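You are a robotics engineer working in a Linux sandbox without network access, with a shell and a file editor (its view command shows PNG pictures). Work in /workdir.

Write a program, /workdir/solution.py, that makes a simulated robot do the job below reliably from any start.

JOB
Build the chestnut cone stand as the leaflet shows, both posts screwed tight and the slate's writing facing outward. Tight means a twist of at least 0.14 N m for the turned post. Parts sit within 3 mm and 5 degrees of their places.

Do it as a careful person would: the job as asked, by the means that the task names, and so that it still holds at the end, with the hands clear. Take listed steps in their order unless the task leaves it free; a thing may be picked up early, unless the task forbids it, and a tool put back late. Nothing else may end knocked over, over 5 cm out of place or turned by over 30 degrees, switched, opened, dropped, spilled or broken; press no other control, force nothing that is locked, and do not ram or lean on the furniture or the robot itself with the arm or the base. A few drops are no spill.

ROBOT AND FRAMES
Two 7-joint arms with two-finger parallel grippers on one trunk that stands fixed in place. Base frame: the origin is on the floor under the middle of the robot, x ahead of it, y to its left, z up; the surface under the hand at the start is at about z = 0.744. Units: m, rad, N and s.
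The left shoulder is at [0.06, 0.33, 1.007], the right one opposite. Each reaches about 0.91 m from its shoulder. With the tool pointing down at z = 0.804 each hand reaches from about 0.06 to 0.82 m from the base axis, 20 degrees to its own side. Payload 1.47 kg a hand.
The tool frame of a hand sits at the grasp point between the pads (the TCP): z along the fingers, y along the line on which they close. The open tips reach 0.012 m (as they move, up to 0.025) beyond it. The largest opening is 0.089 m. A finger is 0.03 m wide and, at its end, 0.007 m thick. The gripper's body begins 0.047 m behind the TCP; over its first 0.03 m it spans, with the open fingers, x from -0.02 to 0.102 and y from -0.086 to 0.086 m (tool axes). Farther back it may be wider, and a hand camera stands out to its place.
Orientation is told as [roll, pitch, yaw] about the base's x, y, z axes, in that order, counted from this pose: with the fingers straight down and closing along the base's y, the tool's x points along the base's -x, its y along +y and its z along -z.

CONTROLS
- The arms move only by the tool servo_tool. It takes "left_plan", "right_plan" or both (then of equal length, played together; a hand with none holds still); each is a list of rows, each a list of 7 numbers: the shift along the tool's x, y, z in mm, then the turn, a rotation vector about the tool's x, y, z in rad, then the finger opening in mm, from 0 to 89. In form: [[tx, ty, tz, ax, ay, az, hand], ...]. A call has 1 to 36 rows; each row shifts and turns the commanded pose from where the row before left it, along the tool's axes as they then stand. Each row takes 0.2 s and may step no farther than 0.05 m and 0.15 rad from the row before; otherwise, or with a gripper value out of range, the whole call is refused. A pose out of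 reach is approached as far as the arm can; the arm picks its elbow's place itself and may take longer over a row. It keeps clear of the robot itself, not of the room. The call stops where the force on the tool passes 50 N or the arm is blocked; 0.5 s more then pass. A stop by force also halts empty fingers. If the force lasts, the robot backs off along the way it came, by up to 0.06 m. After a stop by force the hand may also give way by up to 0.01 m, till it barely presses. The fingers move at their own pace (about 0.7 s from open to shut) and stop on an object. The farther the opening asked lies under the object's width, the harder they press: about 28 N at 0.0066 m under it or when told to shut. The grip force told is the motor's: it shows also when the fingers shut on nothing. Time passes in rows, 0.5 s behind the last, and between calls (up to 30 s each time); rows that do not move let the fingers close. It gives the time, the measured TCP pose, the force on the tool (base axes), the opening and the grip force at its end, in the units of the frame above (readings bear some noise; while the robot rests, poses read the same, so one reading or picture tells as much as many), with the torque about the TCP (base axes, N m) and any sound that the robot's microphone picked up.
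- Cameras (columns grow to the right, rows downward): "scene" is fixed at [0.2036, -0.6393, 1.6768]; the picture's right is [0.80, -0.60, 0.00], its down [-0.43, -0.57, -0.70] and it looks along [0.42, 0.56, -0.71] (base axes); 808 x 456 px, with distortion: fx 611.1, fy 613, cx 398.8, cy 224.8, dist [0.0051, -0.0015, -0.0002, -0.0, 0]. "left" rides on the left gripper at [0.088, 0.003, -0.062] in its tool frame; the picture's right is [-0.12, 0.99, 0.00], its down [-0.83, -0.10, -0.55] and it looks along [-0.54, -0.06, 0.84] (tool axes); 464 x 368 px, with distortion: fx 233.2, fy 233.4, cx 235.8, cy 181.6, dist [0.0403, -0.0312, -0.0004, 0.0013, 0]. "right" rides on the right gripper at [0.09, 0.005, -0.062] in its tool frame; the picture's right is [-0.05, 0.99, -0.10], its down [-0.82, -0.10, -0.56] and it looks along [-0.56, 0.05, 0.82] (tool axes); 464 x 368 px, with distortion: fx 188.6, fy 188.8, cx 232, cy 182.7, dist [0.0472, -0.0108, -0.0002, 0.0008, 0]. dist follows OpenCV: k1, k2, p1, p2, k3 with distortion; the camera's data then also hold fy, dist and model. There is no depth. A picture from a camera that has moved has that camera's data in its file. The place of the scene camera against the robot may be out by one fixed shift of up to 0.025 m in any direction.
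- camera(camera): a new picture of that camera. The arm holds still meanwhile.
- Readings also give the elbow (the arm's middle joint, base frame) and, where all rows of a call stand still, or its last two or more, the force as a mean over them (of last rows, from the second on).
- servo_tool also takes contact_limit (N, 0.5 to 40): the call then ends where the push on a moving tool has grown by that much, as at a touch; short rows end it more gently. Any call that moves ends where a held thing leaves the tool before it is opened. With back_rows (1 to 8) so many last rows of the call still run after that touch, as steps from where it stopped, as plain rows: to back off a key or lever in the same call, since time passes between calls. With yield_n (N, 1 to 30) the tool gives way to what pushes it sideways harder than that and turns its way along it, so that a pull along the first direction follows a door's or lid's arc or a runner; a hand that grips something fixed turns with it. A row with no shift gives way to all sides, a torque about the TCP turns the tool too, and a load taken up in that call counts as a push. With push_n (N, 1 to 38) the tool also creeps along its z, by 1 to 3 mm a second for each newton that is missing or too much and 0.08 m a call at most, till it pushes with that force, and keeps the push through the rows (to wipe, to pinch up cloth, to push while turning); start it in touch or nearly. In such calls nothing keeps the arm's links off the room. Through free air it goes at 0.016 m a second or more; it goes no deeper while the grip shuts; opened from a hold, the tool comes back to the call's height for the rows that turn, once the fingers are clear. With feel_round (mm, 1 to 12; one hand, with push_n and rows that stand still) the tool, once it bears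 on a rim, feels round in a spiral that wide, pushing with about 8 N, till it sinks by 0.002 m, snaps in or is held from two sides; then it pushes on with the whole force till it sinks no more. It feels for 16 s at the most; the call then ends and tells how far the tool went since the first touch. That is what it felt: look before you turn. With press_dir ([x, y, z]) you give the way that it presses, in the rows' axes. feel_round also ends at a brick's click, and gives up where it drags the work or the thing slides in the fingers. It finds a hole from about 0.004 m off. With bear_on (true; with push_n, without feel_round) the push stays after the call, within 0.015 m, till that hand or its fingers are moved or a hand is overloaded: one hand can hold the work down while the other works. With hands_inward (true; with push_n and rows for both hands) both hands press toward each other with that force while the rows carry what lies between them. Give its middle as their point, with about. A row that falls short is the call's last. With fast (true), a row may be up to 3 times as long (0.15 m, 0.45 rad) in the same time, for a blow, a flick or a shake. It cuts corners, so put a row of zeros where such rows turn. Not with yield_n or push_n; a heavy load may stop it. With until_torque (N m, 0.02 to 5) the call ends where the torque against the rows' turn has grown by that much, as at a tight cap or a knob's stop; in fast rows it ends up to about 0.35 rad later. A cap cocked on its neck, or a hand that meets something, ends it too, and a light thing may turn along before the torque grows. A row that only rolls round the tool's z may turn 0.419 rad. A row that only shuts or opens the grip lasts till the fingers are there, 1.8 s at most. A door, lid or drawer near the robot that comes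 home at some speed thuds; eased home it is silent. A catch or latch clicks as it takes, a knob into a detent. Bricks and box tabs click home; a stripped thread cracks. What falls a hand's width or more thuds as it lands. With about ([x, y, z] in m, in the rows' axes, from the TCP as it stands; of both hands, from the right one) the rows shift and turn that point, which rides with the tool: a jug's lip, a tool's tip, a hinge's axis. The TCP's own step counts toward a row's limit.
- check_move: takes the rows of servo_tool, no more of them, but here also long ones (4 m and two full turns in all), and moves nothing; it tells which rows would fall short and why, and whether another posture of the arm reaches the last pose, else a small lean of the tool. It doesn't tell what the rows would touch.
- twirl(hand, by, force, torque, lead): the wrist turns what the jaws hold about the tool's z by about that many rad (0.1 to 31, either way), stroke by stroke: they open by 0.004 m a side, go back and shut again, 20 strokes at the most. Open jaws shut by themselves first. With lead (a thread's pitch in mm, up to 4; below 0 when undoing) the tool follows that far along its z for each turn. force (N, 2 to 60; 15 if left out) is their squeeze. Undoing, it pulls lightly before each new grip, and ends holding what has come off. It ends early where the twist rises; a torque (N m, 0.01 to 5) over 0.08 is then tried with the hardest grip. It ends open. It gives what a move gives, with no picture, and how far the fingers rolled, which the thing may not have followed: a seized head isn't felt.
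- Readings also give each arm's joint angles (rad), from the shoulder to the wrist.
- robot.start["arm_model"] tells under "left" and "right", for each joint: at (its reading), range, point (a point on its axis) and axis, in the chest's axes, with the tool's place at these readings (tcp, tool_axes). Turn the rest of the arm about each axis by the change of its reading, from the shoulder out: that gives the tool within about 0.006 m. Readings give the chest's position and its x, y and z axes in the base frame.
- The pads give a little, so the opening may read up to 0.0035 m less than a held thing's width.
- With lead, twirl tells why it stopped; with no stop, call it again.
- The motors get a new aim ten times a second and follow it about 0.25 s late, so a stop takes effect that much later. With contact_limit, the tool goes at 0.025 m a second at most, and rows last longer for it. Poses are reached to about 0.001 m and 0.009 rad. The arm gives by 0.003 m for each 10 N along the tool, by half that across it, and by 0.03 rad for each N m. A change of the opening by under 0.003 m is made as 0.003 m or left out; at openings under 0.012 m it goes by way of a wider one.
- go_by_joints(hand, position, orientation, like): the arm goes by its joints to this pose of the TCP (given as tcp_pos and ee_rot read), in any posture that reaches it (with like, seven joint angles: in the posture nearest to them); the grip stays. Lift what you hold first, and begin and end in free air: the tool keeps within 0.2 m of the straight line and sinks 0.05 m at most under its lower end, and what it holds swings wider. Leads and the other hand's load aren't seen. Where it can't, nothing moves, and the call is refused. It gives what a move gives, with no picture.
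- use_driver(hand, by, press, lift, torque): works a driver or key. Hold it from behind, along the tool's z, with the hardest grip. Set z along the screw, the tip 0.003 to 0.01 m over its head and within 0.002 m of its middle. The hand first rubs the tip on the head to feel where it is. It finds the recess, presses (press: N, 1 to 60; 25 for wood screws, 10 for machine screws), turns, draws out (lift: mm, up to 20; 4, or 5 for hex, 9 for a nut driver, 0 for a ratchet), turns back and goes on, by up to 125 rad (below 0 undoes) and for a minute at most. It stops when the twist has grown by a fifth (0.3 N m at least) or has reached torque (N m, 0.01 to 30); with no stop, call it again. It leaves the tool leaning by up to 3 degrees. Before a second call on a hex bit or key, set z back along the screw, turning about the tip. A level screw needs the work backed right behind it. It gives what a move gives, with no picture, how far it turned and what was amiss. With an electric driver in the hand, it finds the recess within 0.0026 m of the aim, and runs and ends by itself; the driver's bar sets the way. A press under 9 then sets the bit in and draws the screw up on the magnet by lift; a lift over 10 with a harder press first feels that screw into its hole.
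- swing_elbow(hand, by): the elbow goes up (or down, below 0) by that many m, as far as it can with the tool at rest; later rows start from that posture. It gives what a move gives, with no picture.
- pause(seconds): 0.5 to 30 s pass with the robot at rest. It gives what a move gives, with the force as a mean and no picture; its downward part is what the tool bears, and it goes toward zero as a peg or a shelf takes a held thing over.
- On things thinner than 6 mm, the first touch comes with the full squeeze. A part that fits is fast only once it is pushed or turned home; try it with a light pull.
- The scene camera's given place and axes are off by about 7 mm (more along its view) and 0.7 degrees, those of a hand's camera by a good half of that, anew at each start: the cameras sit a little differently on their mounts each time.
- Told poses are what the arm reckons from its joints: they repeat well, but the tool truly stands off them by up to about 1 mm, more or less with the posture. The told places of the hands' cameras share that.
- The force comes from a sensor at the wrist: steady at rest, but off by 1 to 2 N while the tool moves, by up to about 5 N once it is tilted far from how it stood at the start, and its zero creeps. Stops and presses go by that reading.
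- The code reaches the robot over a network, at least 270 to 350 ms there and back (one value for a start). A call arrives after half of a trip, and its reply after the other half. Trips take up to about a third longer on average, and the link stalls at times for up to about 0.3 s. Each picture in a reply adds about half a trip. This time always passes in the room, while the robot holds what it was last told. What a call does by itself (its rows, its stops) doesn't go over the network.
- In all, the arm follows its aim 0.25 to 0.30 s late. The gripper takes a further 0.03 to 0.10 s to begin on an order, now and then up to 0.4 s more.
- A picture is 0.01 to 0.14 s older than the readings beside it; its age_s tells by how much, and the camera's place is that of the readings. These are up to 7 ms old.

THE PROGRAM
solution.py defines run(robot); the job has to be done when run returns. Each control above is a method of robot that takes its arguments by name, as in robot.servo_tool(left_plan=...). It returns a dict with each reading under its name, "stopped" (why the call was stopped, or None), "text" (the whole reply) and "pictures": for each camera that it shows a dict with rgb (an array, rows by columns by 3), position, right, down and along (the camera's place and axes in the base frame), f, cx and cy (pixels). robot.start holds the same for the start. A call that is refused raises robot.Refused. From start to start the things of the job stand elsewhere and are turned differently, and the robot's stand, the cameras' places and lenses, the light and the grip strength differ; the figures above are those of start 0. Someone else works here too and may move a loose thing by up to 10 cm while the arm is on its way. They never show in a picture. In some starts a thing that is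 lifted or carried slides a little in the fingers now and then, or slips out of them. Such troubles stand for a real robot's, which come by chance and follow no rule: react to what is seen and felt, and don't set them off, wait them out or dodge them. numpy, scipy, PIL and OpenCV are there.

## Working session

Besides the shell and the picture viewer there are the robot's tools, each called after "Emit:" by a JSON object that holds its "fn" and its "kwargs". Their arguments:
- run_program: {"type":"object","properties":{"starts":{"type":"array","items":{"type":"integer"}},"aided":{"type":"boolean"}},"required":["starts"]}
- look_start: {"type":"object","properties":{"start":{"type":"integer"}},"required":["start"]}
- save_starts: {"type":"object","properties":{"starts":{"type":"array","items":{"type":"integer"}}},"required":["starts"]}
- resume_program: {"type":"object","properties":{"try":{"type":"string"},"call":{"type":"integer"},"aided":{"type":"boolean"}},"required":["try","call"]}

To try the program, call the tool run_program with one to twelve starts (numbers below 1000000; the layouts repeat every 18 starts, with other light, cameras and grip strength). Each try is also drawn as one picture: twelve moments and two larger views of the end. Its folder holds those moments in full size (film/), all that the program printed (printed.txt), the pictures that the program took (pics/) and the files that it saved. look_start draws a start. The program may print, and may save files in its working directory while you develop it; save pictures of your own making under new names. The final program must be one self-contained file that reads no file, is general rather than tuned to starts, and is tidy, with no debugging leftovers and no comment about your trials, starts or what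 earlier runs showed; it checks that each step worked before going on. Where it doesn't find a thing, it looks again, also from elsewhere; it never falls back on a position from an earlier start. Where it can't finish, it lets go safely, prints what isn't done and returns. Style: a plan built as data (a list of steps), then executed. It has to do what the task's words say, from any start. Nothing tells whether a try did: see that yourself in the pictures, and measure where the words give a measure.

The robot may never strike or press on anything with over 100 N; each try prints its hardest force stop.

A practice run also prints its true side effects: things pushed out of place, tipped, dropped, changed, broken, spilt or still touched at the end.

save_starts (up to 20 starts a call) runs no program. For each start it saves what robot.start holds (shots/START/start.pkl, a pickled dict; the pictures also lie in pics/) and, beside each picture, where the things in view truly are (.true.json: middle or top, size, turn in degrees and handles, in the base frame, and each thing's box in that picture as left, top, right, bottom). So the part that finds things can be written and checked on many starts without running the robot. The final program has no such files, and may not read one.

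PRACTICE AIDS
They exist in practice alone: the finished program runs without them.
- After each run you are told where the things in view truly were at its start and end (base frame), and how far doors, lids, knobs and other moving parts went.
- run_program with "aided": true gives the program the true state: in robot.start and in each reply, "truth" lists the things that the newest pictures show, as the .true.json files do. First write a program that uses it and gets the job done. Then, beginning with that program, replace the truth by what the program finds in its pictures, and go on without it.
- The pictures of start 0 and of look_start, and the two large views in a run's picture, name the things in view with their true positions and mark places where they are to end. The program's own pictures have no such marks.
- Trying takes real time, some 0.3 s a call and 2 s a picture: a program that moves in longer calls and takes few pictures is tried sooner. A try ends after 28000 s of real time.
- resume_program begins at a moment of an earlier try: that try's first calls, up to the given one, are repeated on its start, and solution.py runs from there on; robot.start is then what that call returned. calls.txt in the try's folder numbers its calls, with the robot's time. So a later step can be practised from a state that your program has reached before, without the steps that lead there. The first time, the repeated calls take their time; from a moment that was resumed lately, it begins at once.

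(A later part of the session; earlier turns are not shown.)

```bash
cd /workdir && cat src/g_steps.py
```

```text
# ---------------------------------------------------------------- the steps

TIGHT = 0.2  # N m
FINGER_ROOM = 7.0  # between the shut fingers and a side that they are to push
FINGER_THICKNESS = 11.0
THREAD = 5.0  # how far a post sinks while it is screwed in


def stretch(arm, pose):
    return norm(pose[:2, 3] - arm.shoulder[:2])


def least_stretch(scene, pose):
    return min(stretch(arm, pose) for arm in scene.arms)


def by_reach(scene, kind):
    """The free seats for a kind of part, in the order of their distance from the nearer shoulder."""
    return sorted(scene.free_seats(kind), key=lambda seat: least_stretch(scene, scene.seat_pose(seat)))


def at_a_seat(scene, kind, within):
    """A part that stands at a free seat but does not count as fitted, and that seat."""
    pairs = ((thing, seat) for thing, seat in product(scene.loose(kind), scene.free_seats(kind))
             if apart(thing.pose, scene.seat_pose(seat))[0] < within and thing.pose[Z, Z] > 0.95)
    return next(pairs, (None, None))


def is_seated(scene, thing, seat, views):
    """Measures a part against its seat, and counts it as fitted if it is there."""
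    fit(scene.foot, views, scene.things, spread=(3, 3, 0, 0, 0, 0.03))
    thing.pose = goal = scene.seat_pose(seat)
    middle = thing.centre
    share, _ = fit(thing, views, scene.things, thing.play_in_seat, goal)
    if share > 0.5 and norm(thing.centre - middle) < 3.5 and apart(goal, thing.pose)[1] < thing.slant:
        thing.base, thing.seat = scene.foot, seat
    return thing.base is scene.foot


def both_sides(scene, thing):
    return [scene.inspect(thing, way * scene.foot.pose[:3, Y], 0.8) for way in (1, -1)]


def check_seated(scene, thing, seat, lookers=()):
    """Checks a part in its seat from where the hands are and, in doubt, from both sides of the stand."""
    if lookers and is_seated(scene, thing, seat, [arm.look() for arm in lookers]):
        return
    scene.clear_hands()
    if not is_seated(scene, thing, seat, both_sides(scene, thing)):
        raise Setback(f'the {thing.name} does not sit in its place')


def stand_post(scene, stud):
    """Stands a post on its brass end, where the hand that is to screw it in can take it from above."""
    arm = min(scene.arms, key=lambda arm: stretch(arm, scene.seat_pose(stud)))
    for _ in range(4):
        standing = [post for post in scene.loose(Post) if post.pose[Z, Z] > 0.9]
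        if standing:
            return standing[0]
        wish = (560, 0.7 * scene.seat_pose(stud)[Y, 3] + 0.3 * arm.shoulder[Y])
        spots = [spot for spot in scene.free_spots(60, None) if stretch(arm, shift(*spot)) < 660]
        targets = table_targets(scene.foot, np.eye(4), spots, wish)
        taker = take(scene, lambda: plan_transfer(scene.arms, next_parts(scene, Post), post_side_grasps, targets))
        if taker:
            put_down(scene, taker, targets)
        else:
            make_handy(scene, Post, post_side_grasps)
    raise Setback('no post could be stood up')


def reach_post(scene, post):
    """Puts the open fingers round a post that stands on its stud, and gives that arm."""
    def price(cost, arm, thing, grasp, joints):
        picking = plan_picking(arm, thing, grasp, joints)
        return picking and Transfer(cost + picking[0], arm, thing, grasp, picking[1])
    if not (transfer := reach_for(scene, lambda: cheapest(reachable(scene.arms, [post], post_top_grasps), price))):
        raise Setback('no hand gets at the post')
    return transfer.arm


def screw_down(arm):
    """Turns the post between the fingers until it is tight, and draws the hand up off it."""
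    for _ in range(3):
        stopped = arm.command('twirl', hand=arm.name, by=25.0, force=15.0, lead=1.0, torque=TIGHT) or ''
        arm.opening = arm.width
        if stopped:
            break
    arm.grip(50)
    arm.move(shift(z=75) @ arm.aim)
    if 'twist' not in stopped:
        raise Setback('the post did not come tight')


def fit_post(scene):
    post, stud = at_a_seat(scene, Post, 9)
    if post:
        arm = reach_post(scene, post)
    else:
        stud = by_reach(scene, Post)[0]
        post = stand_post(scene, stud)
        start = scene.seat_pose(stud @ shift(z=THREAD))
        targets = [Target(0, start @ turn(Z, yaw), 40 * UP) for yaw in circle(12)]
        if not (arm := take(scene, lambda: plan_transfer(scene.arms, [post], post_top_grasps, targets))):
            raise Setback('no hand can bring the post to its stud')
        set_in(scene, arm, targets, play=1.5, feel=True)
        arm.other.park()
        post.pose, arm.held = start, None
    screw_down(arm)
    check_seated(scene, post, stud, [arm])


def slides_freely(scene, thing, poses, length, width):
    """Whether a flat thing can be slid through these poses without meeting another one or leaving the table."""
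    along, across = np.linspace(-length / 2, length / 2, 23), np.linspace(-width / 2, width / 2, 7)
    rims = place(poses, thing.scale * np.vstack([grid(along, across[::6], [10]), grid(along[::22], across, [10])]))
    room = gap([other for other in scene.things if thing not in (other, other.base)] + [scene.room], rims, 0)
    on_table = scene.room.inside(poses[-1, :3, 3], overhang=-100) > 0
    return on_table and (room >= np.minimum(room[0] - 1 + np.arange(len(room)), 6)).all()


def plan_push(scene):
    """How to push the foot by one of its sides until a hand can work above each free stud; None if it is to stay."""
    def strain(pose):
        return max([686] + [least_stretch(scene, pose @ foot.sized(stud)) for stud in scene.free_seats(Post)])

    def price(cost, side, way):
        if not slides_freely(scene, foot, line(foot.pose, way @ foot.pose, 5), 340, 115):
            return None
        tools = [pinch(site, scene.room.table + 14 * foot.scale, 0, 0, (-30, 30))
                 for *_, site in sites(side, (0, -12, 12), (0, -8, -16, -22))]
        return plan_stroke(scene, foot, tools, way, cost)
    foot, options = scene.foot, []
    if strain(foot.pose) < 698:
        return None
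    for (yaw, half), length in product(zip(circle(4), (57.5, 170) * 2), range(5, 130, 5)):
        side = foot.pose @ turn(Z, yaw) @ shift(0, -half * foot.scale - FINGER_ROOM - FINGER_THICKNESS, 24 * foot.scale)
        gain = strain(foot.pose) - strain(shift(*length * side[:3, Y]) @ foot.pose) - length / 15
        if gain > 3:
            options.append((-gain, side, shift(*(length + FINGER_ROOM) * side[:3, Y])))
    return cheapest(options, price)


def push_foot(scene):
    if not (stroke := plan_push(scene)):
        return
    _, arm, _, tool, way = stroke
    begin_stroke(scene, scene.foot, stroke, play=4)
    arm.touch(way @ tool, force=25)
    slack = shift(*-FINGER_ROOM * unit(way[:3, 3]))
    scene.foot.pose = slack @ shift(*(arm.pose - tool)[:2, 3]) @ scene.foot.pose
    arm.move(slack @ arm.aim @ HOVER, step=10)
    arm.grip(OPEN)
    refind(scene, scene.foot, arm)


def rail_targets(scene):
    return [Target(0, scene.seat_pose(Rail.seats[0]) @ turn(Z, yaw), 45 * UP) for yaw in (0, pi)]


def plan_slide(scene, rail):
    """A transfer and an end pose for sliding the rail over the table.

    It is the shortest slide after which the rail can be gripped firmly or, failing that, one that brings it nearer.
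    """
    def can_be_taken(end):
        rail.pose = end
        onward = plan_transfer(scene.arms, [rail], rail_grasps, rail_targets(scene))
        rail.pose = start
        return onward

    def slider(end):
        for (cost, arm, _, grasp, joints), picking in grips:
            tools = line(start, end, 10, 0.06) @ grasp.pose
            path = arm.servo_path(joints, np.concatenate([tools, line(tools[-1], tools[-1] @ BACK, 20)]))
            if path is not None and arm.clearance(path, hand_balls(grasp.opening), scene.besides(rail)).min() > 3:
                return Transfer(cost, arm, rail, grasp, picking[1])
        return None
    start, pivot = rail.pose, shift(*rail.centre)
    grips = sorted(reachable(scene.arms, [rail], rail_sliding_grasps), key=lambda option: option[0])
    grips = [(option, picking) for option in grips if (picking := plan_picking(*option[1:]))]
    moves = grid(range(-240, 21, 15), range(-300, 301, 25), [0], [0], [0], radians(range(-45, 46, 9)))
    ends, length = pivot @ nudge(moves) @ inv(pivot) @ start, norm(moves * [1, 1, 0, 0, 0, 200], axis=1)
    reach = np.array([least_stretch(scene, end) for end in ends])
    for final, farthest, weight in ((True, 790, 2), (False, least_stretch(scene, start) - 20, 8)):
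        order = np.argsort(length + weight * np.maximum(reach - 700, 0))
        for end in ends[order[(reach < farthest)[order] & (length > 20)[order]]]:
            if slides_freely(scene, rail, line(start, end, 10, 0.06), 330, 58):
                if all(can_be_taken(shift(miss) @ end) for miss in (10, -4) * final) and (transfer := slider(end)):
                    return transfer, end
    return None, None


def refind(scene, thing, arm):
    """Sees where a thing has got to after this arm has slid it."""
    views = [arm.look(), scene.inspect(thing, (-1, 0, 0), 0.3)]
    if fit(thing, views, scene.things, reaches=(16, 12, 9, 6, 3, 2, 1.5))[0] < 0.6:
        scene.forget(thing)
        raise Setback(f'the {thing.name} did not go where it was slid')


def slide_rail(scene, rail):
    transfer, end = plan_slide(scene, rail)
    if not transfer:
        return shove(scene, [rail])
    arm, grasp = reach_for(scene, lambda: transfer).arm, transfer.grasp
    arm.grip(grasp.width + 3)
    grasp_firmly(arm, rail, grasp.width)
    poses = line(rail.pose, end, 5, 0.03)
    arm.follow(shift(z=1) @ poses @ grasp.pose, contact_limit=15.0)
    rail.pose = poses[apart(arm.pose, poses @ grasp.pose)[0].argmin()]
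    arm.grip(grasp.opening)
    arm.withdraw()
    return refind(scene, rail, arm)


def sits_already(scene, kind):
    """Whether a part that does not count as fitted turns out to be in its seat."""
    thing, seat = at_a_seat(scene, kind, 8)
    with suppress(Setback):
        if thing:
            check_seated(scene, thing, seat)
    return thing and thing.base is scene.foot


def fit_rail(scene):
    def plan():
        transfer = plan_transfer(scene.arms, [rail], rail_grasps, rail_targets(scene))
        return None if transfer and choosy and transfer.grasp.cost >= 1.6 else transfer
    if sits_already(scene, Rail):
        return
    for attempt in range(3):
        rail = next_parts(scene, Rail)[0]
        choosy = attempt == 0 and rail.pose[Z, 3] < scene.room.table + 3
        if arm := take(scene, plan):
            break
        slide_rail(scene, rail)
    else:
        raise Setback('the rail did not come into reach')
    lookers = set_in(scene, arm, rail_targets(scene), play=5)
    check_seated(scene, let_go(arm), Rail.seats[0], lookers)


def fit_cone(scene):
    if sits_already(scene, Cone):
        return
    cone, cup = at_a_seat(scene, Cone, 35)
    cup = cup if cone else by_reach(scene, Cone)[-1]
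    targets = [Target(drop / 12, scene.seat_pose(cup) @ shift(z=drop) @ turn(Z, yaw), (135 * scene.foot.scale - drop) * UP)
               for yaw, drop in product(circle(24), (0, 10, 20))]
    for _ in range(3):
        cones = [cone] if cone else next_parts(scene, Cone)
        if arm := take(scene, lambda: plan_transfer(scene.arms, cones, cone_grasps, targets)):
            break
        make_handy(scene, Cone, cone_grasps)
    else:
        raise Setback('no cone can be brought to the rail')
    lookers = set_in(scene, arm, targets, play=2.5)
    check_seated(scene, let_go(arm), cup, lookers)


def writing_on(scene, slate, side):
    """Looks at a face of the slate: 0 if it is blank, 1 or -1 if the writing's top is toward z or -z, None if hidden.

    The writing is a white word above a yellow price.
    """
    view = scene.inspect(slate, side * slate.pose[:3, Y], 0.8 * norm(slate.pose[:2, Y]))
    scene.confirm(slate, [view])
    points = grid(np.linspace(-50, 50, 51), [3.5 * side], np.linspace(15, 45, 16))
    spots = place(slate.pose, points * slate.scale)
    sight = unit(view.eye - spots)
    seen = view.shows(spots) & ~meets(scene.besides(slate), spots, sight)
    if seen.mean() < 0.6 or np.mean(sight @ slate.pose[:3, Y]) * side < 0.3:
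        return None
    pixels, heights = view.project(spots[seen])[0], points[seen, Z]
    light, yellow = sample(view.light, pixels), sample(view.warmth, pixels) > 0.2
    chalk = light > np.percentile(light, 20) + 0.08
    if np.mean(chalk & yellow) < 0.04:
        return 0
    return 1 if np.sum(chalk * np.where(yellow, -1, 1) * (heights - 30)) > 0 else -1


def read_slate(scene, slate, side):
    """Looks at a face of the slate, and tells whether that shows where the writing is.

    If so, the slate's frame is turned so that the writing stands upright on its side of -y.
    """
    top = writing_on(scene, slate, side)
    in_holder = slate.pose[Z, Z] > 0.9 and gap(scene.all(Holder), slate.pose[None, :3, 3], 0) < 6
    if top == 0 and in_holder:
        side, top = -side, 1
    if top:
        over = shift(z=60 * slate.scale) @ turn(Y, pi) if top < 0 else np.eye(4)
        slate.seat = slate.seat @ turn(Z, pi * (side > 0)) @ over
    return bool(top)


def meeting_targets(scene, giver, slate, side):
    """The slate upright in the air between the arms, with this side of it toward the giver's own."""
    targets = []
    for x, y, height, yaw in grid((420, 500, 580), range(-180, 181, 90), (100, 170, 240), circle(12)):
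        pose = shift(x, y, scene.room.table + height) @ turn(Z, yaw)
        if side * pose[Y, Y] * np.sign(giver.shoulder[Y]) > 0.7 and stretch(giver.other, pose) < 640:
            if gap(scene.besides(slate), pose[None, :3, 3], 0) > 80:
                targets.append(Target(height / 100 + (580 - x) / 300 + abs(y - slate.centre[Y]) / 400, pose, 5 * UP))
    return targets


def hold_slate_up(scene, slate):
    """One hand takes a slate that lies flat by its edges and holds it upright, for the other to take over."""
    wrist = slate_targets(scene)[-1].pose @ shift(z=310)
    known = read_slate(scene, slate, np.sign(slate.pose[Z, Y]))
    upper = np.sign(slate.pose[Z, Y])
    for giver in (arm for arm in scene.arms if stretch(arm.other, wrist) <= max(least_stretch(scene, wrist), 670)):
        targets = meeting_targets(scene, giver, slate, upper)
        if take(scene, lambda: plan_transfer([giver], [slate], slate_edge_grasps, targets)):
            bring(giver, targets)
            check_hold(scene, giver, [giver.look()])
            if not (known or read_slate(scene, slate, -upper) or read_slate(scene, slate, upper)):
                raise Setback('the writing on the slate could not be seen')
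            giver.hold = inv(giver.pose) @ slate.pose
            if slate.pose[Z, Z] < 0.95:
                bring(giver, meeting_targets(scene, giver, slate, -np.sign(giver.hold[Z, Y])))
            giver.claim = []
            return True
    return False


def slate_targets(scene):
    """The slate with its lower edge in the slot's mouth, leaning outward so that the hand clears rail and cones."""
    poses = [(lean, scene.seat_pose(shift(0, -39.5, 19)) @ turn(X, radians(lean))) for lean in range(6, 25, 3)]
    return [Target(lean / 15 + (lean > 21), pose, 40 * pose[:3, Z]) for lean, pose in poses]


def right_slate(scene, arm):
    """Loosens the grip and draws the fingers up and inward, so that the slate comes upright and sinks into the slot."""
    slate, arm.held = arm.held, None
    arm.grip(13)
    tips = place(inv(arm.hold), [[0, 0, tip_length(13)]])[0]
    tops = scene.seat_pose(shift(0, -38, 70)) @ turn(X, radians(range(12, 27, 2))) @ shift(0, *-tips[1:]) @ inv(arm.hold)
    balls = hand_balls(13)
    top = tops[np.minimum(gap(arm.obstacles(slate), place(tops, balls[:, :3]), balls[:, 3]), 7).argmax()]
    arm.move(top, step=3)
    arm.grip(10)
    arm.move(shift(z=8) @ top, step=1)
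    arm.withdraw()
    slate.pose = scene.seat_pose(Slate.seats[0])


def check_writing(scene, slate):
    if writing_on(scene, slate, -1) in (0, -1):
        slate.pose = slate.pose @ turn(Z, pi)
        raise Setback('the writing does not face outward')


def fit_slate(scene):
    """Brings the slate to the slot, unless it leans in there already, and sets it upright."""
    def plan():
        return plan_transfer([arm for arm in scene.arms if not arm.held], [slate], slate_grasps, slate_targets(scene))
    slate = next_parts(scene, Slate)[0]
    with suppress(Setback):
        if sits_already(scene, Slate):
            return check_writing(scene, slate)
    if abs(slate.pose[Z, Z]) > 0.7:
        near = -1 if slate.pose[X, Y] > 0 else 1
        if not (read_slate(scene, slate, near) or read_slate(scene, slate, -near)):
            raise Setback('the writing on the slate could not be seen')
    elif not hold_slate_up(scene, slate):
        return make_handy(scene, Slate, slate_edge_grasps)
    distance, lean = apart(scene.seat_pose(Slate.seats[0]), slate.pose)
    if distance < 3 and 0.11 < lean < 0.3 and (transfer := reach_for(scene, plan)):
        arm = transfer.arm
        arm.held, arm.hold = slate, hold_of(slate, transfer.grasp)
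    elif arm := take(scene, plan):
        set_in(scene, arm, slate_targets(scene), play=1.2)
    else:
        return shove(scene, [slate])
    right_slate(scene, arm)
    check_seated(scene, slate, Slate.seats[0])
    return check_writing(scene, slate)


def look_over(scene):
    """Checks from both sides that the parts which only rest in their seats are still there."""
    scene.clear_hands()
    views = both_sides(scene, scene.fitted(Rail)[0])
    for thing in scene.fitted(Rail) + scene.fitted(Cone) + scene.fitted(Slate):
        share, count = agreement(thing, views, scene.things, 3)
        if count > 20 and share < 0.5:
            check_seated(scene, thing, thing.seat)
    scene.looked_over = True


# ---------------------------------------------------------------- the plan

def has(kind, count):
    return lambda scene: len(scene.fitted(kind)) >= count


Step = namedtuple('Step', 'name action done')

PLAN = [
    Step('find the parts', Scene.learn, lambda scene: scene.things),
    Step('bring the foot into reach', push_foot, lambda scene: scene.things and not plan_push(scene)),
    Step('screw in the first post', fit_post, has(Post, 1)),
    Step('screw in the second post', fit_post, has(Post, 2)),
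    Step('lay the rail on the posts', fit_rail, has(Rail, 1)),
    Step('set in the first cone', fit_cone, has(Cone, 1)),
    Step('set in the second cone', fit_cone, has(Cone, 2)),
    Step('set in the third cone', fit_cone, has(Cone, 3)),
    Step('stand the slate in the slot, its writing outward', fit_slate, has(Slate, 1)),
    Step('look the stand over', look_over, lambda scene: scene.looked_over),
    Step('take the hands clear', Scene.clear_hands, lambda scene: all(arm.parked for arm in scene.arms)),
]
ATTEMPTS = 9


def put_back(scene, arm):
    """Leaves the held thing where it was taken, else on a free spot, else on what is right under it."""
    thing = arm.held
    spare = table_targets(thing, thing.rests[0], scene.free_spots(110, thing), (540, 0))
    try:
        put_down(scene, arm, [arm.source._replace(cost=-3)] + spare)
    except Setback:
        if arm.held:
            arm.touch(shift(z=scene.room.table - arm.aim[Z, 3]) @ arm.aim)
            let_go(arm)


def free_hands(scene):
    """Puts down whatever is still held, and takes the hands up and away."""
    for arm in sorted(scene.arms, key=lambda arm: bool(arm.held)):
        if arm.held:
            put_back(scene, arm)
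        if arm.clearance(arm.joints, arm.tool_balls(), scene.things) < 15:
            arm.grip(max(arm.opening, arm.width + 8))
            arm.withdraw()
    scene.clear_hands()


def carry_out(scene, step, look_first):
    """Tries a step, after a fresh look at the table if need be; tells whether it went through."""
    try:
        if look_first:
            free_hands(scene)
            if scene.things:
                scene.relearn()
        step.action(scene)
    except Setback as setback:
        print(f'{step.name}: {setback}')
        return False
    return True


def run(robot):
    scene, attempts, went_well = Scene(robot), Counter(), True
    while open_steps := [step for step in PLAN if not step.done(scene)]:
        attempts[open_steps[0]] += 1
        if attempts[open_steps[0]] > ATTEMPTS:
            with suppress(Setback):
                free_hands(scene)
            print('Not done:', '; '.join(step.name for step in PLAN if not step.done(scene)))
            return
        went_well = carry_out(scene, open_steps[0], look_first=not went_well)
    print('The stand is built.')
```

```bash
cd /workdir && cat src/d_arm.py src/e_scene.py
```

```text
# ---------------------------------------------------------------- moving an arm

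BACK = shift(z=-55)  # from letting go back to where the fingers are clear
JOINT_WEIGHT = np.array([1.0, 1.0, 0.8, 0.8, 0.5, 0.5, 0.3])


def travel(a, b):
    return norm((a - b) * JOINT_WEIGHT, axis=-1)


def fill_in(way, step):
    """Postures along the straight pieces of a way, its start left out."""
    pieces = [np.linspace(a, b, int(travel(a, b) / step) + 2)[1:] for a, b in zip(way, way[1:])]
    return np.vstack(pieces)


def slowly(poses):
    """Short steps through these poses, the first left out."""
    return np.concatenate([line(a, b, 15, 0.06) for a, b in zip(poses, poses[1:])])


class Link:
    """The robot, with its newest readings."""

    def __init__(self, robot):
        self.robot, self.reading = robot, robot.start

    def call(self, control, **arguments):
        try:
            reply = getattr(self.robot, control)(**arguments)
        except self.robot.Refused as refusal:
            raise Setback(f'{control} was refused: {refusal}') from refusal
        self.reading = {**self.reading, **reply}
        return reply


class Arm(Kinematics):
    """One arm: its readings, its ways round the obstacles, and what it holds."""

    def __init__(self, name, side, link, scene):
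        super().__init__(side)
        self.name, self.link, self.scene = name, link, scene
        self.home = np.array([-0.75, -0.35, 0.0, 1.95, 0.0, 1.35, 0.0])
        self.camera = Camera(link.reading['pictures'][name], self.pose)
        self.opening = OPEN
        self.aim = self.pose  # the commanded pose, from which the servo's rows go on
        self.held = self.hold = None  # the thing in the fingers, and its pose in the tool frame
        self.source = None  # the target that would put that thing back
        self.claim = []  # postures that it is about to go through
        self.way_back = []  # postures by which it leaves, when it has come near the other hand to watch
        self.shunned = []  # postures that it could not get to

    def read(self, key):
        return np.array(self.link.reading[f'{self.name}_{key}'], float)

    @property
    def pose(self):
        return frame(Rotation.from_euler('xyz', self.read('ee_rot')).as_matrix(), 1000 * self.read('tcp_pos')) @ DOWN

    @property
    def joints(self):
        return self.read('joint angles')

    @property
    def width(self):
        return 1000 * float(self.read('gripper_width'))

    @property
    def squeeze(self):
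        return float(self.read('finger_force'))

    # -- planning

    def tool_balls(self, width=None, load=None):
        """The hand's balls, with those of a load (a thing and its pose in the tool frame)."""
        balls = hand_balls(self.width if width is None else width)
        thing, hold = load or (self.held, self.hold)
        return np.vstack([balls, np.c_[thing.balls_at(hold)]]) if thing else balls

    def body(self, joints, balls):
        centres, radii = self.link_balls(joints)
        return np.concatenate([centres, place(self.tool(joints), balls[:, :3])], -2), np.r_[radii, balls[:, 3]]

    def distance(self, points):
        balls = self.tool_balls() if len(self.claim) else hand_balls(self.width)
        centres, radii = self.body(np.array([self.joints, *self.claim]), balls)
        nearest = [(cdist(points.reshape(-1, 3), each) - radii).min(1) for each in centres]
        return np.min(nearest, 0).reshape(points.shape[:-1]) - 15

    @property
    def other(self):
        return next(arm for arm in self.scene.arms if arm is not self)

    def obstacles(self, *besides):
        """The things to keep clear of. The other arm counts only with a load; without one it is parked first."""
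        things = [thing for thing in self.scene.things if thing not in (self.held, *besides)]
        return things + [self.other] * bool(self.other.held)

    def clearance(self, joints, balls, obstacles):
        """How near the arm comes to the obstacles and, from its wrist on, to the room."""
        centres, radii = self.body(joints, balls)
        return np.minimum(gap(obstacles, centres, radii), gap([self.scene.room], centres[..., 5:, :], radii[5:]))

    def posture(self, pose, near):
        """The cost and the joint angles of an easy posture for a pose, not far from a given one."""
        joints = self.postures(pose)
        if not len(joints):
            return np.inf, None
        cost = awkwardness(joints) + 0.3 * travel(joints, near)
        cost += sum(4 * np.exp(-(travel(joints, bad) / 0.3) ** 2) for bad in self.shunned)
        return cost.min(), joints[cost.argmin()]

    def servo_path(self, joints, poses):
        """The postures along these poses, or None if the servo would come near a limit or fall short."""
        path = self.track(joints, poses)
        low, high = np.minimum(JOINT_LOW, joints - 0.02), np.maximum(JOINT_HIGH, joints + 0.02)
        return path if path is not None and (path > low).all() and (path < high).all() else None

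    def routes(self, start, goal, balls, obstacles, tries=120):
        """Yields lists of postures between which straight joint moves lead from start to goal in free air."""
        ends = self.clearance(np.array([start, goal]), balls, obstacles) - 2
        chance = np.random.default_rng(0)
        for attempt in range(tries):
            rise = (0.08 * attempt if attempt < 7 else chance.uniform(0.1, 0.6)) * np.array([0, -1, 0, 0, 0, 0.6, 0])
            spread = np.clip(0.01 * (attempt - 6), 0, 0.3)
            shares = [0.05, 0.95] if attempt < 7 else np.sort(chance.beta(0.5, 0.5, (2, 7)), 0)
            vias = [np.clip(start + share * (goal - start) + rise + chance.normal(0, spread, 7),
                            JOINT_LOW + 0.15, JOINT_HIGH - 0.15) for share in shares]
            way = [start, *vias, goal] if attempt else [start, goal]
            path = fill_in(way, 0.025)
            margin = np.minimum(ends[0] + 80 * travel(path, start), ends[1] + 80 * travel(path, goal))
            if all((self.clearance(path[part], balls, obstacles) > np.minimum(margin[part], 30)).all()
                   for part in (slice(None, None, 5), slice(None))):
                yield way

    def poses_along(self, way):
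        poses = [self.tool(way[0])]
        for pose in self.tool(fill_in(way, 0.05)):
            poses.extend(line(poses[-1], pose, 40.0, 0.13))
        return np.array(poses[1:])

    def carriage(self, start, goal, balls, obstacles, onward):
        """Poses by which the servo brings a load to a posture, and its postures along the onward poses; or None."""
        for way in islice(self.routes(start, goal, balls, obstacles, 60), 4):
            poses = self.poses_along(way)
            path = self.servo_path(start, np.concatenate([poses, onward]))
            if path is not None and gap(obstacles, *self.link_balls(path)).min() > 0:
                return poses, path[len(poses):]
        return None

    def skim(self, road):
        """The poses of a road, raised into one arch that just clears the obstacles."""
        balls, lifts, road = self.tool_balls(), np.arange(0, 260, 20), road.copy()
        centres = place(road, balls[:, :3]) + lifts[:, None, None, None] * UP
        room = gap(self.obstacles() + [self.scene.room], centres, balls[:, 3])
        heights = ndimage.maximum_filter1d(road[:, Z, 3] + lifts[(room >= np.minimum(room.max(0), 18)).argmax(0)], 3)
        road[:, Z, 3] = np.minimum(np.maximum.accumulate(heights), np.maximum.accumulate(heights[::-1])[::-1])
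        return road

    def low_road(self, poses, onward):
        """The same carry made straight across the table and no higher than need be, if the servo can do that."""
        shares, twist = np.linspace(0, 1, len(poses)), twist_of(inv(self.aim) @ poses[-1])
        direct = self.aim @ nudge(np.outer(shares, twist))
        other_way_round = turn(Z, -2 * pi * np.sign(self.aim[Z, :3] @ twist[3:]) * shares) @ direct
        for turning in (poses, direct, other_way_round):
            road = slowly([self.aim, *self.skim(frame(turning[:, :3, :3], direct[:, :3, 3])), poses[-1]])
            path = self.servo_path(self.joints, np.concatenate([road, self.tool(onward)]))
            if path is not None and gap(self.obstacles(), *self.link_balls(path)).min() > 0:
                return road, path[len(road):]
        return poses, onward

    # -- moving

    def command(self, control, **arguments):
        """Calls a control that moves the arm; tells why it stopped early, if it did."""
        stopped = self.link.call(control, **arguments)['stopped']
        if stopped or control != 'servo_tool':
            self.aim = self.pose
        for _ in range(2):
            if self.held and self.held.soft and self.squeeze < 6:
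                self.opening -= 3
                self.link.call('servo_tool', **self.rows(np.zeros((1, 6))))
        if self.held and (self.squeeze < 1.5 or self.width < 2):
            lost, self.held = self.held, None
            self.scene.forget(lost)
            raise Setback(f'the {lost.name} slipped out of the fingers')
        return stopped

    def rows(self, twists):
        return {f'{self.name}_plan': np.c_[twists, np.full(len(twists), self.opening)].tolist()}

    def follow(self, poses, **options):
        """Takes the tool through the poses, a row for each. The grip on a soft thing is checked more often."""
        count = 18 if self.held and self.held.soft else 36
        for first in range(0, len(poses), count):
            chunk = np.concatenate([self.aim[None], poses[first:first + count]])
            self.aim = chunk[-1]
            if stopped := self.command('servo_tool', **self.rows(twist_of(inv(chunk[:-1]) @ chunk[1:])), **options):
                return stopped
        return None

    def sweep(self, poses):
        """Takes the tool through poses in free air."""
        stopped = self.follow(poses)
        if stopped or apart(self.pose, poses[-1])[0] > 6:
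            self.aim = self.pose
            self.shunned.append(self.joints)
            raise Setback(f'the {self.name} hand did not get through: {stopped or "it fell short"}')

    def move(self, pose, step=20.0):
        self.sweep(line(self.aim, pose, step))

    def withdraw(self, step=10.0):
        """Draws the hand back along its fingers, as far as the arm reaches."""
        self.follow(line(self.aim, self.aim @ BACK, step))
        self.aim = self.pose

    def touch(self, pose, force=3.0, step=3.0):
        """A slow straight move that ends at a touch; tells whether it touched."""
        return bool(self.follow(line(self.aim, pose, step), contact_limit=force))

    def feel_in(self):
        """Feels round until the held thing sinks into its seat; if it does not, lifts it off again."""
        sank = 'sank' in (self.command('servo_tool', **self.rows(np.zeros((3, 6))), push_n=8.0, feel_round=6.0) or '')
        if not sank:
            self.follow(line(self.aim, self.aim @ shift(z=-14), 4))
            self.aim = self.pose
        return sank

    def grip(self, opening):
        before, self.opening = self.opening, float(np.clip(opening, 0, OPEN))
        if self.opening != before:
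            self.follow(self.aim[None])

    def way_to(self, goal):
        return next(self.routes(self.joints, goal, self.tool_balls(), self.obstacles() + [self.other]), None)

    def back_out(self):
        """Takes the hand farther back and up if it stands in a tight corner; tells whether it did."""
        balls, obstacles, ways = self.tool_balls(), self.obstacles() + [self.other], []
        now = self.clearance(self.joints, balls, obstacles)
        for back, up in product((0, 30, 60), (0, 60, 120)) if now < 60 else []:
            poses = line(self.aim, shift(z=up) @ self.aim @ shift(z=-back), 12)
            path = self.servo_path(self.joints, poses)
            if path is not None and (room := self.clearance(path, balls, obstacles)).min() > min(now - 1, 10):
                ways.append((room[-1] - now + up / 5, poses))
        gain, poses = max(ways, key=lambda way: way[0], default=(0, None))
        if gain > 10:
            self.sweep(poses)
        return gain > 10

    def go(self, goal):
        """Goes round the obstacles to a posture, with the hand empty."""
        self.scene.part_arms()
        if not (way := self.way_to(goal) or self.back_out() and self.way_to(goal)):
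            raise Setback(f'there is no free way for the {self.name} arm')
        self.claim = []
        try:
            for joints in fill_in(way, 1.2):
                self.way_back += [self.joints] * bool(self.other.held)
                self.go_straight(joints)
        except Setback:
            self.shunned.append(goal)
            raise

    def go_straight(self, joints):
        """A move by the joints or, where the robot refuses that, by the servo along the same way."""
        pose = self.tool(joints)
        orientation = Rotation.from_matrix((pose @ DOWN)[:3, :3]).as_euler('xyz')
        try:
            stopped = self.command('go_by_joints', hand=self.name, position=(pose[:3, 3] / 1000).tolist(),
                                   orientation=orientation.tolist(), like=joints.tolist())
        except Setback:
            return self.sweep(self.poses_along([self.joints, joints]))
        if stopped:
            raise Setback(f'the {self.name} arm was stopped: {stopped}')
        self.aim = pose

    @property
    def parked(self):
        return apart(self.pose, self.tool(self.home))[0] < 20

    def park(self):
        self.scene.part_arms()
        if self.held or self.parked:
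            return
        if not (self.other.held or self.other.parked or self.way_to(self.home)):
            with suppress(Setback):
                self.other.go(self.other.home)
        self.go(self.home)
        self.way_back = []

    def look(self):
        picture = self.link.call('camera', camera=self.name)['pictures'][self.name]
        bodies = [arm.body(arm.joints, hand_balls(arm.width)) for arm in self.scene.arms]
        return View(picture, self.camera, *map(np.concatenate, zip(*bodies)))


# ---------------------------------------------------------------- knowing where things are

class Scene:
    """The arms, the room and the things, and the ways to look at them."""

    def __init__(self, robot):
        link = Link(robot)
        self.arms = [Arm('left', 1, link, self), Arm('right', -1, link, self)]
        self.room, self.foot, self.things = Room(), Foot(1.0), []
        self.handled = set()  # the kinds of things that have been taken up
        self.shoves = []  # from where and which way things have been shoved
        self.looked_over = False

    def all(self, kind):
        return [thing for thing in self.things if isinstance(thing, kind)]

    def besides(self, thing):
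        return [other for other in self.things if other is not thing]

    def forget(self, thing):
        """Strikes a part off the known things, together with what stands in it."""
        if thing is not self.foot:
            self.things = [other for other in self.things if thing not in (other, other.base)]

    def loose(self, kind):
        return [thing for thing in self.all(kind) if thing.base is not self.foot]

    def fitted(self, kind):
        return [thing for thing in self.all(kind) if thing.base is self.foot]

    def free_seats(self, kind):
        return [seat for seat in kind.seats if not any(thing.seat is seat for thing in self.fitted(kind))]

    def seat_pose(self, seat):
        return self.foot.pose @ self.foot.sized(seat)

    def part_arms(self):
        for arm in self.arms:
            while arm.way_back:
                arm.go_straight(arm.way_back.pop())

    def clear_hands(self):
        with suppress(Setback):
            self.arms[0].park()
        for arm in self.arms[::-1]:
            arm.park()

    def viewpoints(self, arm, target, distance, directions, rolls):
        """Postures that show the target from these directions (cost, azimuth, slant), the cheapest first."""
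        found = []
        for (cost, azimuth, slant), roll in product(directions, rolls):
            eye = shift(*target) @ turn(Z, azimuth) @ turn(Y, slant) @ turn(Z, roll - azimuth) @ shift(z=distance)
            effort, joints = arm.posture(eye @ DOWN @ inv(arm.camera.gaze), arm.joints)
            if joints is not None:
                found.append((cost + effort, joints))
        room = arm.clearance(np.reshape([joints for _, joints in found], (-1, 7)), hand_balls(OPEN), arm.obstacles())
        return sorted((option for option, free in zip(found, room) if free > 25), key=lambda option: option[0])

    def take_up(self, options):
        """Sends a hand to the first of the viewpoints (arm, posture) that it can get to; gives that arm or None."""
        for arm, joints in options:
            with suppress(Setback):
                arm.other.park()
                arm.go(joints)
                arm.grip(OPEN)
                return arm
        return None

    def face(self, thing, sides, slant, distance=230, lower=0):
        """Points a free hand's camera at a thing, from as near to one of the sides and the slant as it gets."""
        target = thing.centre - lower * UP
        wishes = unit(np.array(sides) * [1, 1, 0]) * np.sin(slant) + UP * np.cos(slant)
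        angles = np.vstack([[0, 0], grid(circle(12), [0.3, 0.55, 0.8, 1.05])])
        rays = (spin(Z, angles[:, 0]) @ spin(Y, angles[:, 1]))[:, :, Z]
        costs, options = 4 * cdist(rays, wishes).min(1), []
        for arm in (arm for arm in self.arms if not arm.held):
            sight = target + rays[:, None] * np.arange(70, distance, 20)[:, None]
            blocked = gap(arm.obstacles(thing, thing.base), sight, 0) < 0
            directions = np.c_[costs + 3 * blocked, angles][costs < 5]
            for extra in (0, 70):
                found = self.viewpoints(arm, target, distance + extra, directions, circle(8))
                options += [(cost + extra / 100, arm, joints) for cost, joints in found[:6:2]]
        return self.take_up(option[1:] for option in sorted(options, key=lambda option: option[0])[:4])

    def inspect(self, thing, side, slant):
        if not (arm := self.face(thing, [side], slant)):
            raise Setback(f'no hand can get a view of the {thing.name}')
        return arm.look()

    def survey(self, spots=((490, 280), (780, 280))):
        """Pictures of the whole table from above; each hand takes the spots on its own side."""
        views = []
        for arm, (x, y) in product(self.arms, spots):
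            target = (x, np.copysign(y, arm.shoulder[Y]), self.room.table)
            options = self.viewpoints(arm, target, 410, [(0, 0, 0), (3, pi, 0.3)], [-pi / 2, pi / 2])
            if self.take_up((arm, joints) for _, joints in options):
                views.append(arm.look())
        return views

    def tour(self, arm, target, count=5):
        """Pictures of a point from poses that differ as much as the arm's reach allows."""
        options = self.viewpoints(arm, target, 280, grid([0], circle(8), [0.35, 0.7]), circle(8))
        joints = np.reshape([option[1] for option in options], (-1, 7))
        joints = joints[arm.tool(joints)[:, Z, 3] > self.room.table + 125]
        poses, novelty, chosen = arm.tool(joints), np.full(len(joints), 9.0), []
        for _ in range(min(count, len(joints))):
            best = np.argmax(novelty - awkwardness(joints))
            distance, angle = apart(poses[best], poses)
            novelty = np.minimum(novelty, angle + distance / 300)
            chosen.append(joints[best])
        chosen.sort(key=lambda posture: posture[6])
        return [arm.look() for posture in chosen if self.take_up([(arm, posture)])]

    def find_foot(self, views):
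        """Finds the foot, and from it the kit's scale, the table's height and the cameras' seats."""
        self.room.front, self.room.back = table_extent(views, self.room.table)
        found = [(score, scale, pose) for scale in (0.94, 1.0, 1.06)
                 for score, pose in guesses(Foot(scale), np.eye(4), self.room.table, views, [], self.room)]
        for _, self.foot.scale, self.foot.pose in sorted(found, key=lambda guess: -guess[0]):
            if self.calibrate(views):
                return True
        return False

    def calibrate(self, views):
        calibrate(self.foot, views, self.things)
        if agreement(self.foot, views, self.things)[0] < 0.78:
            for arm in self.arms:
                arm.camera.correction = np.eye(4)
            return False
        self.room.table = self.foot.pose[Z, 3]
        self.room.front, self.room.back = table_extent(views, self.room.table)
        self.things = [self.foot]
        return True

    def is_borne(self, thing):
        """Whether a thing could stay as it lies: flat on the table, or else on or against another thing."""
        centre = thing.centre
        if centre[Z] < self.room.table or self.room.inside(centre) < -30 or self.foot.distance(centre) < 0:
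            return False
        flat = any(np.allclose((shift(z=self.room.table) @ thing.sized(rest))[Z], thing.pose[Z]) for rest in thing.rests)
        return flat or gap(self.things, *thing.balls_at(thing.pose)) < 6

    def sightings(self, thing, views):
        """Yields (merit, pose, askew) for a thing: flat on the table or the foot, then at a seat or leaning."""
        def merit(score, share):
            return score + share if share > 0.5 and self.is_borne(thing) else 0
        starts = [(0.8, self.seat_pose(seat)) for seat in self.free_seats(type(thing))]
        for holder, aside in product(self.all(Holder) * isinstance(thing, Slate), (0, -12, 12)):
            starts.append((0.8, holder.pose @ Holder.groove @ shift(0, aside, abs(aside))))
        for level, rest in product((self.room.table, self.foot.centre[Z]), thing.rests):
            found = []
            for score, thing.pose in guesses(thing, rest, level, views, self.things, self.room):
                if score > 0.35:
                    starts.append((score - 0.12, thing.pose))
                    worth = merit(score, fit(thing, views, self.things)[0])
                    overlaps = gap(self.things, thing.balls_at(shift(z=6) @ thing.pose)[0], 0) < 1
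                    found.append((min(worth, LIKELY) if overlaps else worth, thing.pose, False))
            yield from found
            if any(sighting[0] > SURE for sighting in found):
                return
        for score, thing.pose in starts if thing.seats else []:
            yield merit(score, fit(thing, views, self.things, (8, 8, 8, 0.15, 0.15, 0.1))[0]), thing.pose, True

    def spot(self, thing, views):
        """Gives a thing the likeliest of its sightings, and tells the merit of that."""
        sightings = self.sightings(thing, views)
        merit, thing.pose, thing.askew = max(sightings, key=lambda sighting: sighting[0], default=(0, None, False))
        return merit

    def find(self, kind, views):
        """Looks for one more thing of this kind, in doubt also from close by; tells whether it is there."""
        thing = kind(self.foot.scale)
        merit = self.spot(thing, views)
        if 1 < merit < SURE:
            self.things.append(thing)
            close = [arm.look() for way in (1, -1) if (arm := self.face(thing, [(0, way, 0)], 0.4, 300))]
            self.forget(thing)
            merit = self.spot(thing, views + close)
        if merit >= LIKELY:
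            self.things.append(thing)
        return merit >= LIKELY

    def find_missing(self, views):
        """Looks for whatever of the kit is not known; tells whether all of it is known now."""
        for kind, count in KIT.items():
            if kind is Slate and self.all(Holder) and not self.all(Slate) and Slate not in self.handled:
                slate = Slate(self.foot.scale)
                slate.base, slate.seat = self.all(Holder)[0], Holder.groove
                if agreement(slate, views, self.things, 2.5)[0] > 0.35:
                    self.things.append(slate)
            while len(self.all(kind)) < count and self.find(kind, views):
                pass
        return all(len(self.all(kind)) == count for kind, count in KIT.items())

    def learn(self):
        """Finds everything for the first time."""
        for arm in self.arms:
            arm.park()
        self.things = []
        views = self.survey()
        if not self.find_foot(views):
            views += self.survey(SECOND_LOOK)
            if not self.find_foot(views):
                raise Setback('the foot was not found')
        self.find_missing(views)
        close = [view for arm in self.arms[::-1] for view in self.tour(arm, self.foot.centre)]
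        if not self.calibrate(views + close):
            self.things = []
            raise Setback('the pictures of the foot do not agree')
        self.complete(views)

    def complete(self, views):
        if not self.find_missing(views):
            self.find_missing(views + self.survey(SECOND_LOOK))

    def relearn(self):
        """Looks over the table again, and finds anew whatever is not where it was."""
        views = self.survey()
        if fit(self.foot, views, self.things)[0] < 0.6:
            self.foot.pose = next(guesses(self.foot, np.eye(4), self.room.table, views, [], self.room))[1]
            fit(self.foot, views, self.things)
        for thing in self.things[1:]:
            share, count = agreement(thing, views, self.things, 2.5)
            if count > 20 and share < (0.3 if thing.base else 0.6):
                self.forget(thing)
        self.complete(views)

    def confirm(self, thing, views):
        """Refits a thing in close pictures, checks that its neighbours are in place, and tells how far it was off."""
        thing = thing.base or thing
        before = thing.pose
        share, count = fit(thing, views, self.things, (3, 3, 3, 0.05, 0.05, 0.03) if thing.askew else (3, 3, 0, 0, 0, 0.03))
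        if count < 20 or share < 0.6:
            thing.pose = before
        if count >= 20 and share < (0.35 if thing is self.foot else 0.6):
            self.forget(thing)
            raise Setback(f'the {thing.name} is not where it was')
        for other in self.things[1:]:
            if not other.base and all(other is not arm.held for arm in self.arms):
                share, count = agreement(other, views, self.things, 5)
                if count > 35 and share < 0.3 and norm(other.centre - thing.centre) < 200:
                    raise Setback(f'the {other.name} is not where it was')
        distance, angle = apart(before, thing.pose)
        return distance + 60 * angle

    def free_spots(self, radius, thing):
        """Places on the table that leave a thing so much room."""
        spots = grid(np.arange(460, 721, 20), np.arange(-500, 501, 20), [self.room.table])
        room = np.minimum(gap(self.besides(thing), spots[:, None], 0), self.room.inside(spots, overhang=-40))
        return spots[room > radius]


KIT = {Rail: 1, Holder: 1, Slate: 1, Cone: 3, Post: 2}  # besides the foot, in the order of looking for them
LIKELY, SURE = 1.3, 1.75  # merits of a sighting
SECOND_LOOK = ((480, 60), (720, 60), (600, 480))
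```

```bash
cd /workdir && cat dev/ed.py dev/mk.sh dev/x3.py dev/build.py; cat dev/lg.sh
```

```text
class F:
    def __init__(s,n):
        import glob; s.p=glob.glob(f'/workdir/src/{n}_*.py')[0] if len(n)==1 else n; s.t=open(s.p).read()
    def __enter__(s): return s
    def __exit__(s,e,*a):
        if not e: open(s.p,'w').write(s.t)
    def r(s,a,b):
        assert s.t.count(a)==1,(s.p,s.t.count(a),a); s.t=s.t.replace(a,b)
    def between(s,a,b,new):
        i=s.t.index(a); j=s.t.index(b,i+1) if b else len(s.t); s.t=s.t[:i]+new+s.t[j:]
cd /workdir/dev; export OMP_NUM_THREADS=1; n=$#; h=$(( (n+1)/2 )); timeout 560 python3 mock.py ${@:1:$h} > /tmp/m1.txt 2>&1 & [ $n -gt 1 ] && timeout 560 python3 mock.py ${@:$((h+1))} > /tmp/m2.txt 2>&1; wait; cat /tmp/m1.txt; [ $n -gt 1 ] && cat /tmp/m2.txt

# practice only: open the fingers once during a carry, to exercise the recovery
_DROP = {}
_lowroad = Arm.low_road
def _tlow(self, poses, onward):
    poses, onward = _lowroad(self, poses, onward)
    if not _DROP:
        g = np.random.default_rng(int(self.scene.foot.scale * 1e6))
        _DROP.update({k: [int(g.integers(n)), int(g.choice([1, 1, 8, 16, 25, 40]))] for k, n in (('post', 4), ('rail', 1), ('cone', 3), ('slate', 1))})
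    d = _DROP[self.held.name]; d[0] -= 1
    if d[0] == -1:
        k = min(d[1], len(poses))
        print('INJECT', self.held.name, k, len(poses)); L('INJECT', self.held.name, k, len(poses))
        self.sweep(poses[:k])
        o = self.opening; self.opening = min(89, self.width + 12); self.link.call('servo_tool', **self.rows(np.zeros((3, 6)))); self.opening = o
        self.follow(self.aim[None])
        return poses[k - 1:], onward
    return poses, onward
Arm.low_road = _tlow
_rs = right_slate
def right_slate(scene, arm):
    keep = scene.foot.pose
    if not _DROP.get('lean') and int(scene.foot.scale * 1e6) % 3 == 0:
        _DROP['lean'] = 1; scene.foot.pose = keep @ shift(0, -7); print('INJECT lean')
    _rs(scene, arm); scene.foot.pose = keep
"""build.py [final | dev [stop=K] [resume=runs/X/stateK.pkl] [extra=file]]"""
import sys,glob,pickle,base64,zlib
src=''.join(open(f).read() for f in sorted(glob.glob('/workdir/src/*.py')))
if sys.argv[1]!='final':
    src+=open('/workdir/dev/tracing.py').read()
    o=dict(a.split('=') for a in sys.argv[2:])
    if 'stop' in o: src+='_STOP = %s\n'%o['stop']
    if 'resume' in o:
        b=open(o['resume'],'rb').read(); print('resume at call',pickle.loads(b)['n'])
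        src+='_RESUME = pickle.loads(zlib.decompress(base64.b64decode(%r)))\n'%base64.b64encode(zlib.compress(b))
    if 'extra' in o: src+=open(o['extra']).read()
compile(src,'solution.py','exec'); open('/workdir/solution.py','w').write(src); print(src.count('\n'),'lines')
#!/bin/bash
# lg.sh run from to [all]: compact log between call numbers
awk -v a=$2 -v b=$3 -v all=$4 '/^ *[0-9]+ +[0-9.]+ /{n=$1} n>=a && n<=b && (all!="" || !($3=="fit" && /\[[0-9]+, [0-9]+, [0-9]+, /))' /workdir/runs/$1/log.txt | grep -v "go_by.*\] *$\|  < \(take\|bring\|let_go\|put_down\|free_hands\|screw_down\|check_seated\|lower\)\| camera \|> check_hold\|> put_down\|> lower\|> bring\|> take" | sed -e 's/ \+/ /g' -e "s/{'contact_limit': \([0-9.]*\)}/c\1/" -e 's/\[ /[/g' -e 's/stopped in row \([0-9]*\) ([a-z]* hand): /@\1 /' -e 's/the force on the tool changed by as much as was asked.*/TOUCH/' -e 's/; the commanded pose.*//' -e 's/ T\[[^]]*\]//' -e 's/servo //' -e 's/^ \([0-9]*\) [0-9]*\.[0-9] / \1 /' -e 's/cpu [0-9.]* //' | grep -v "fit foot.*moved \[-\?0\.[0-9]* -\?0\." | cut -c1-170
```

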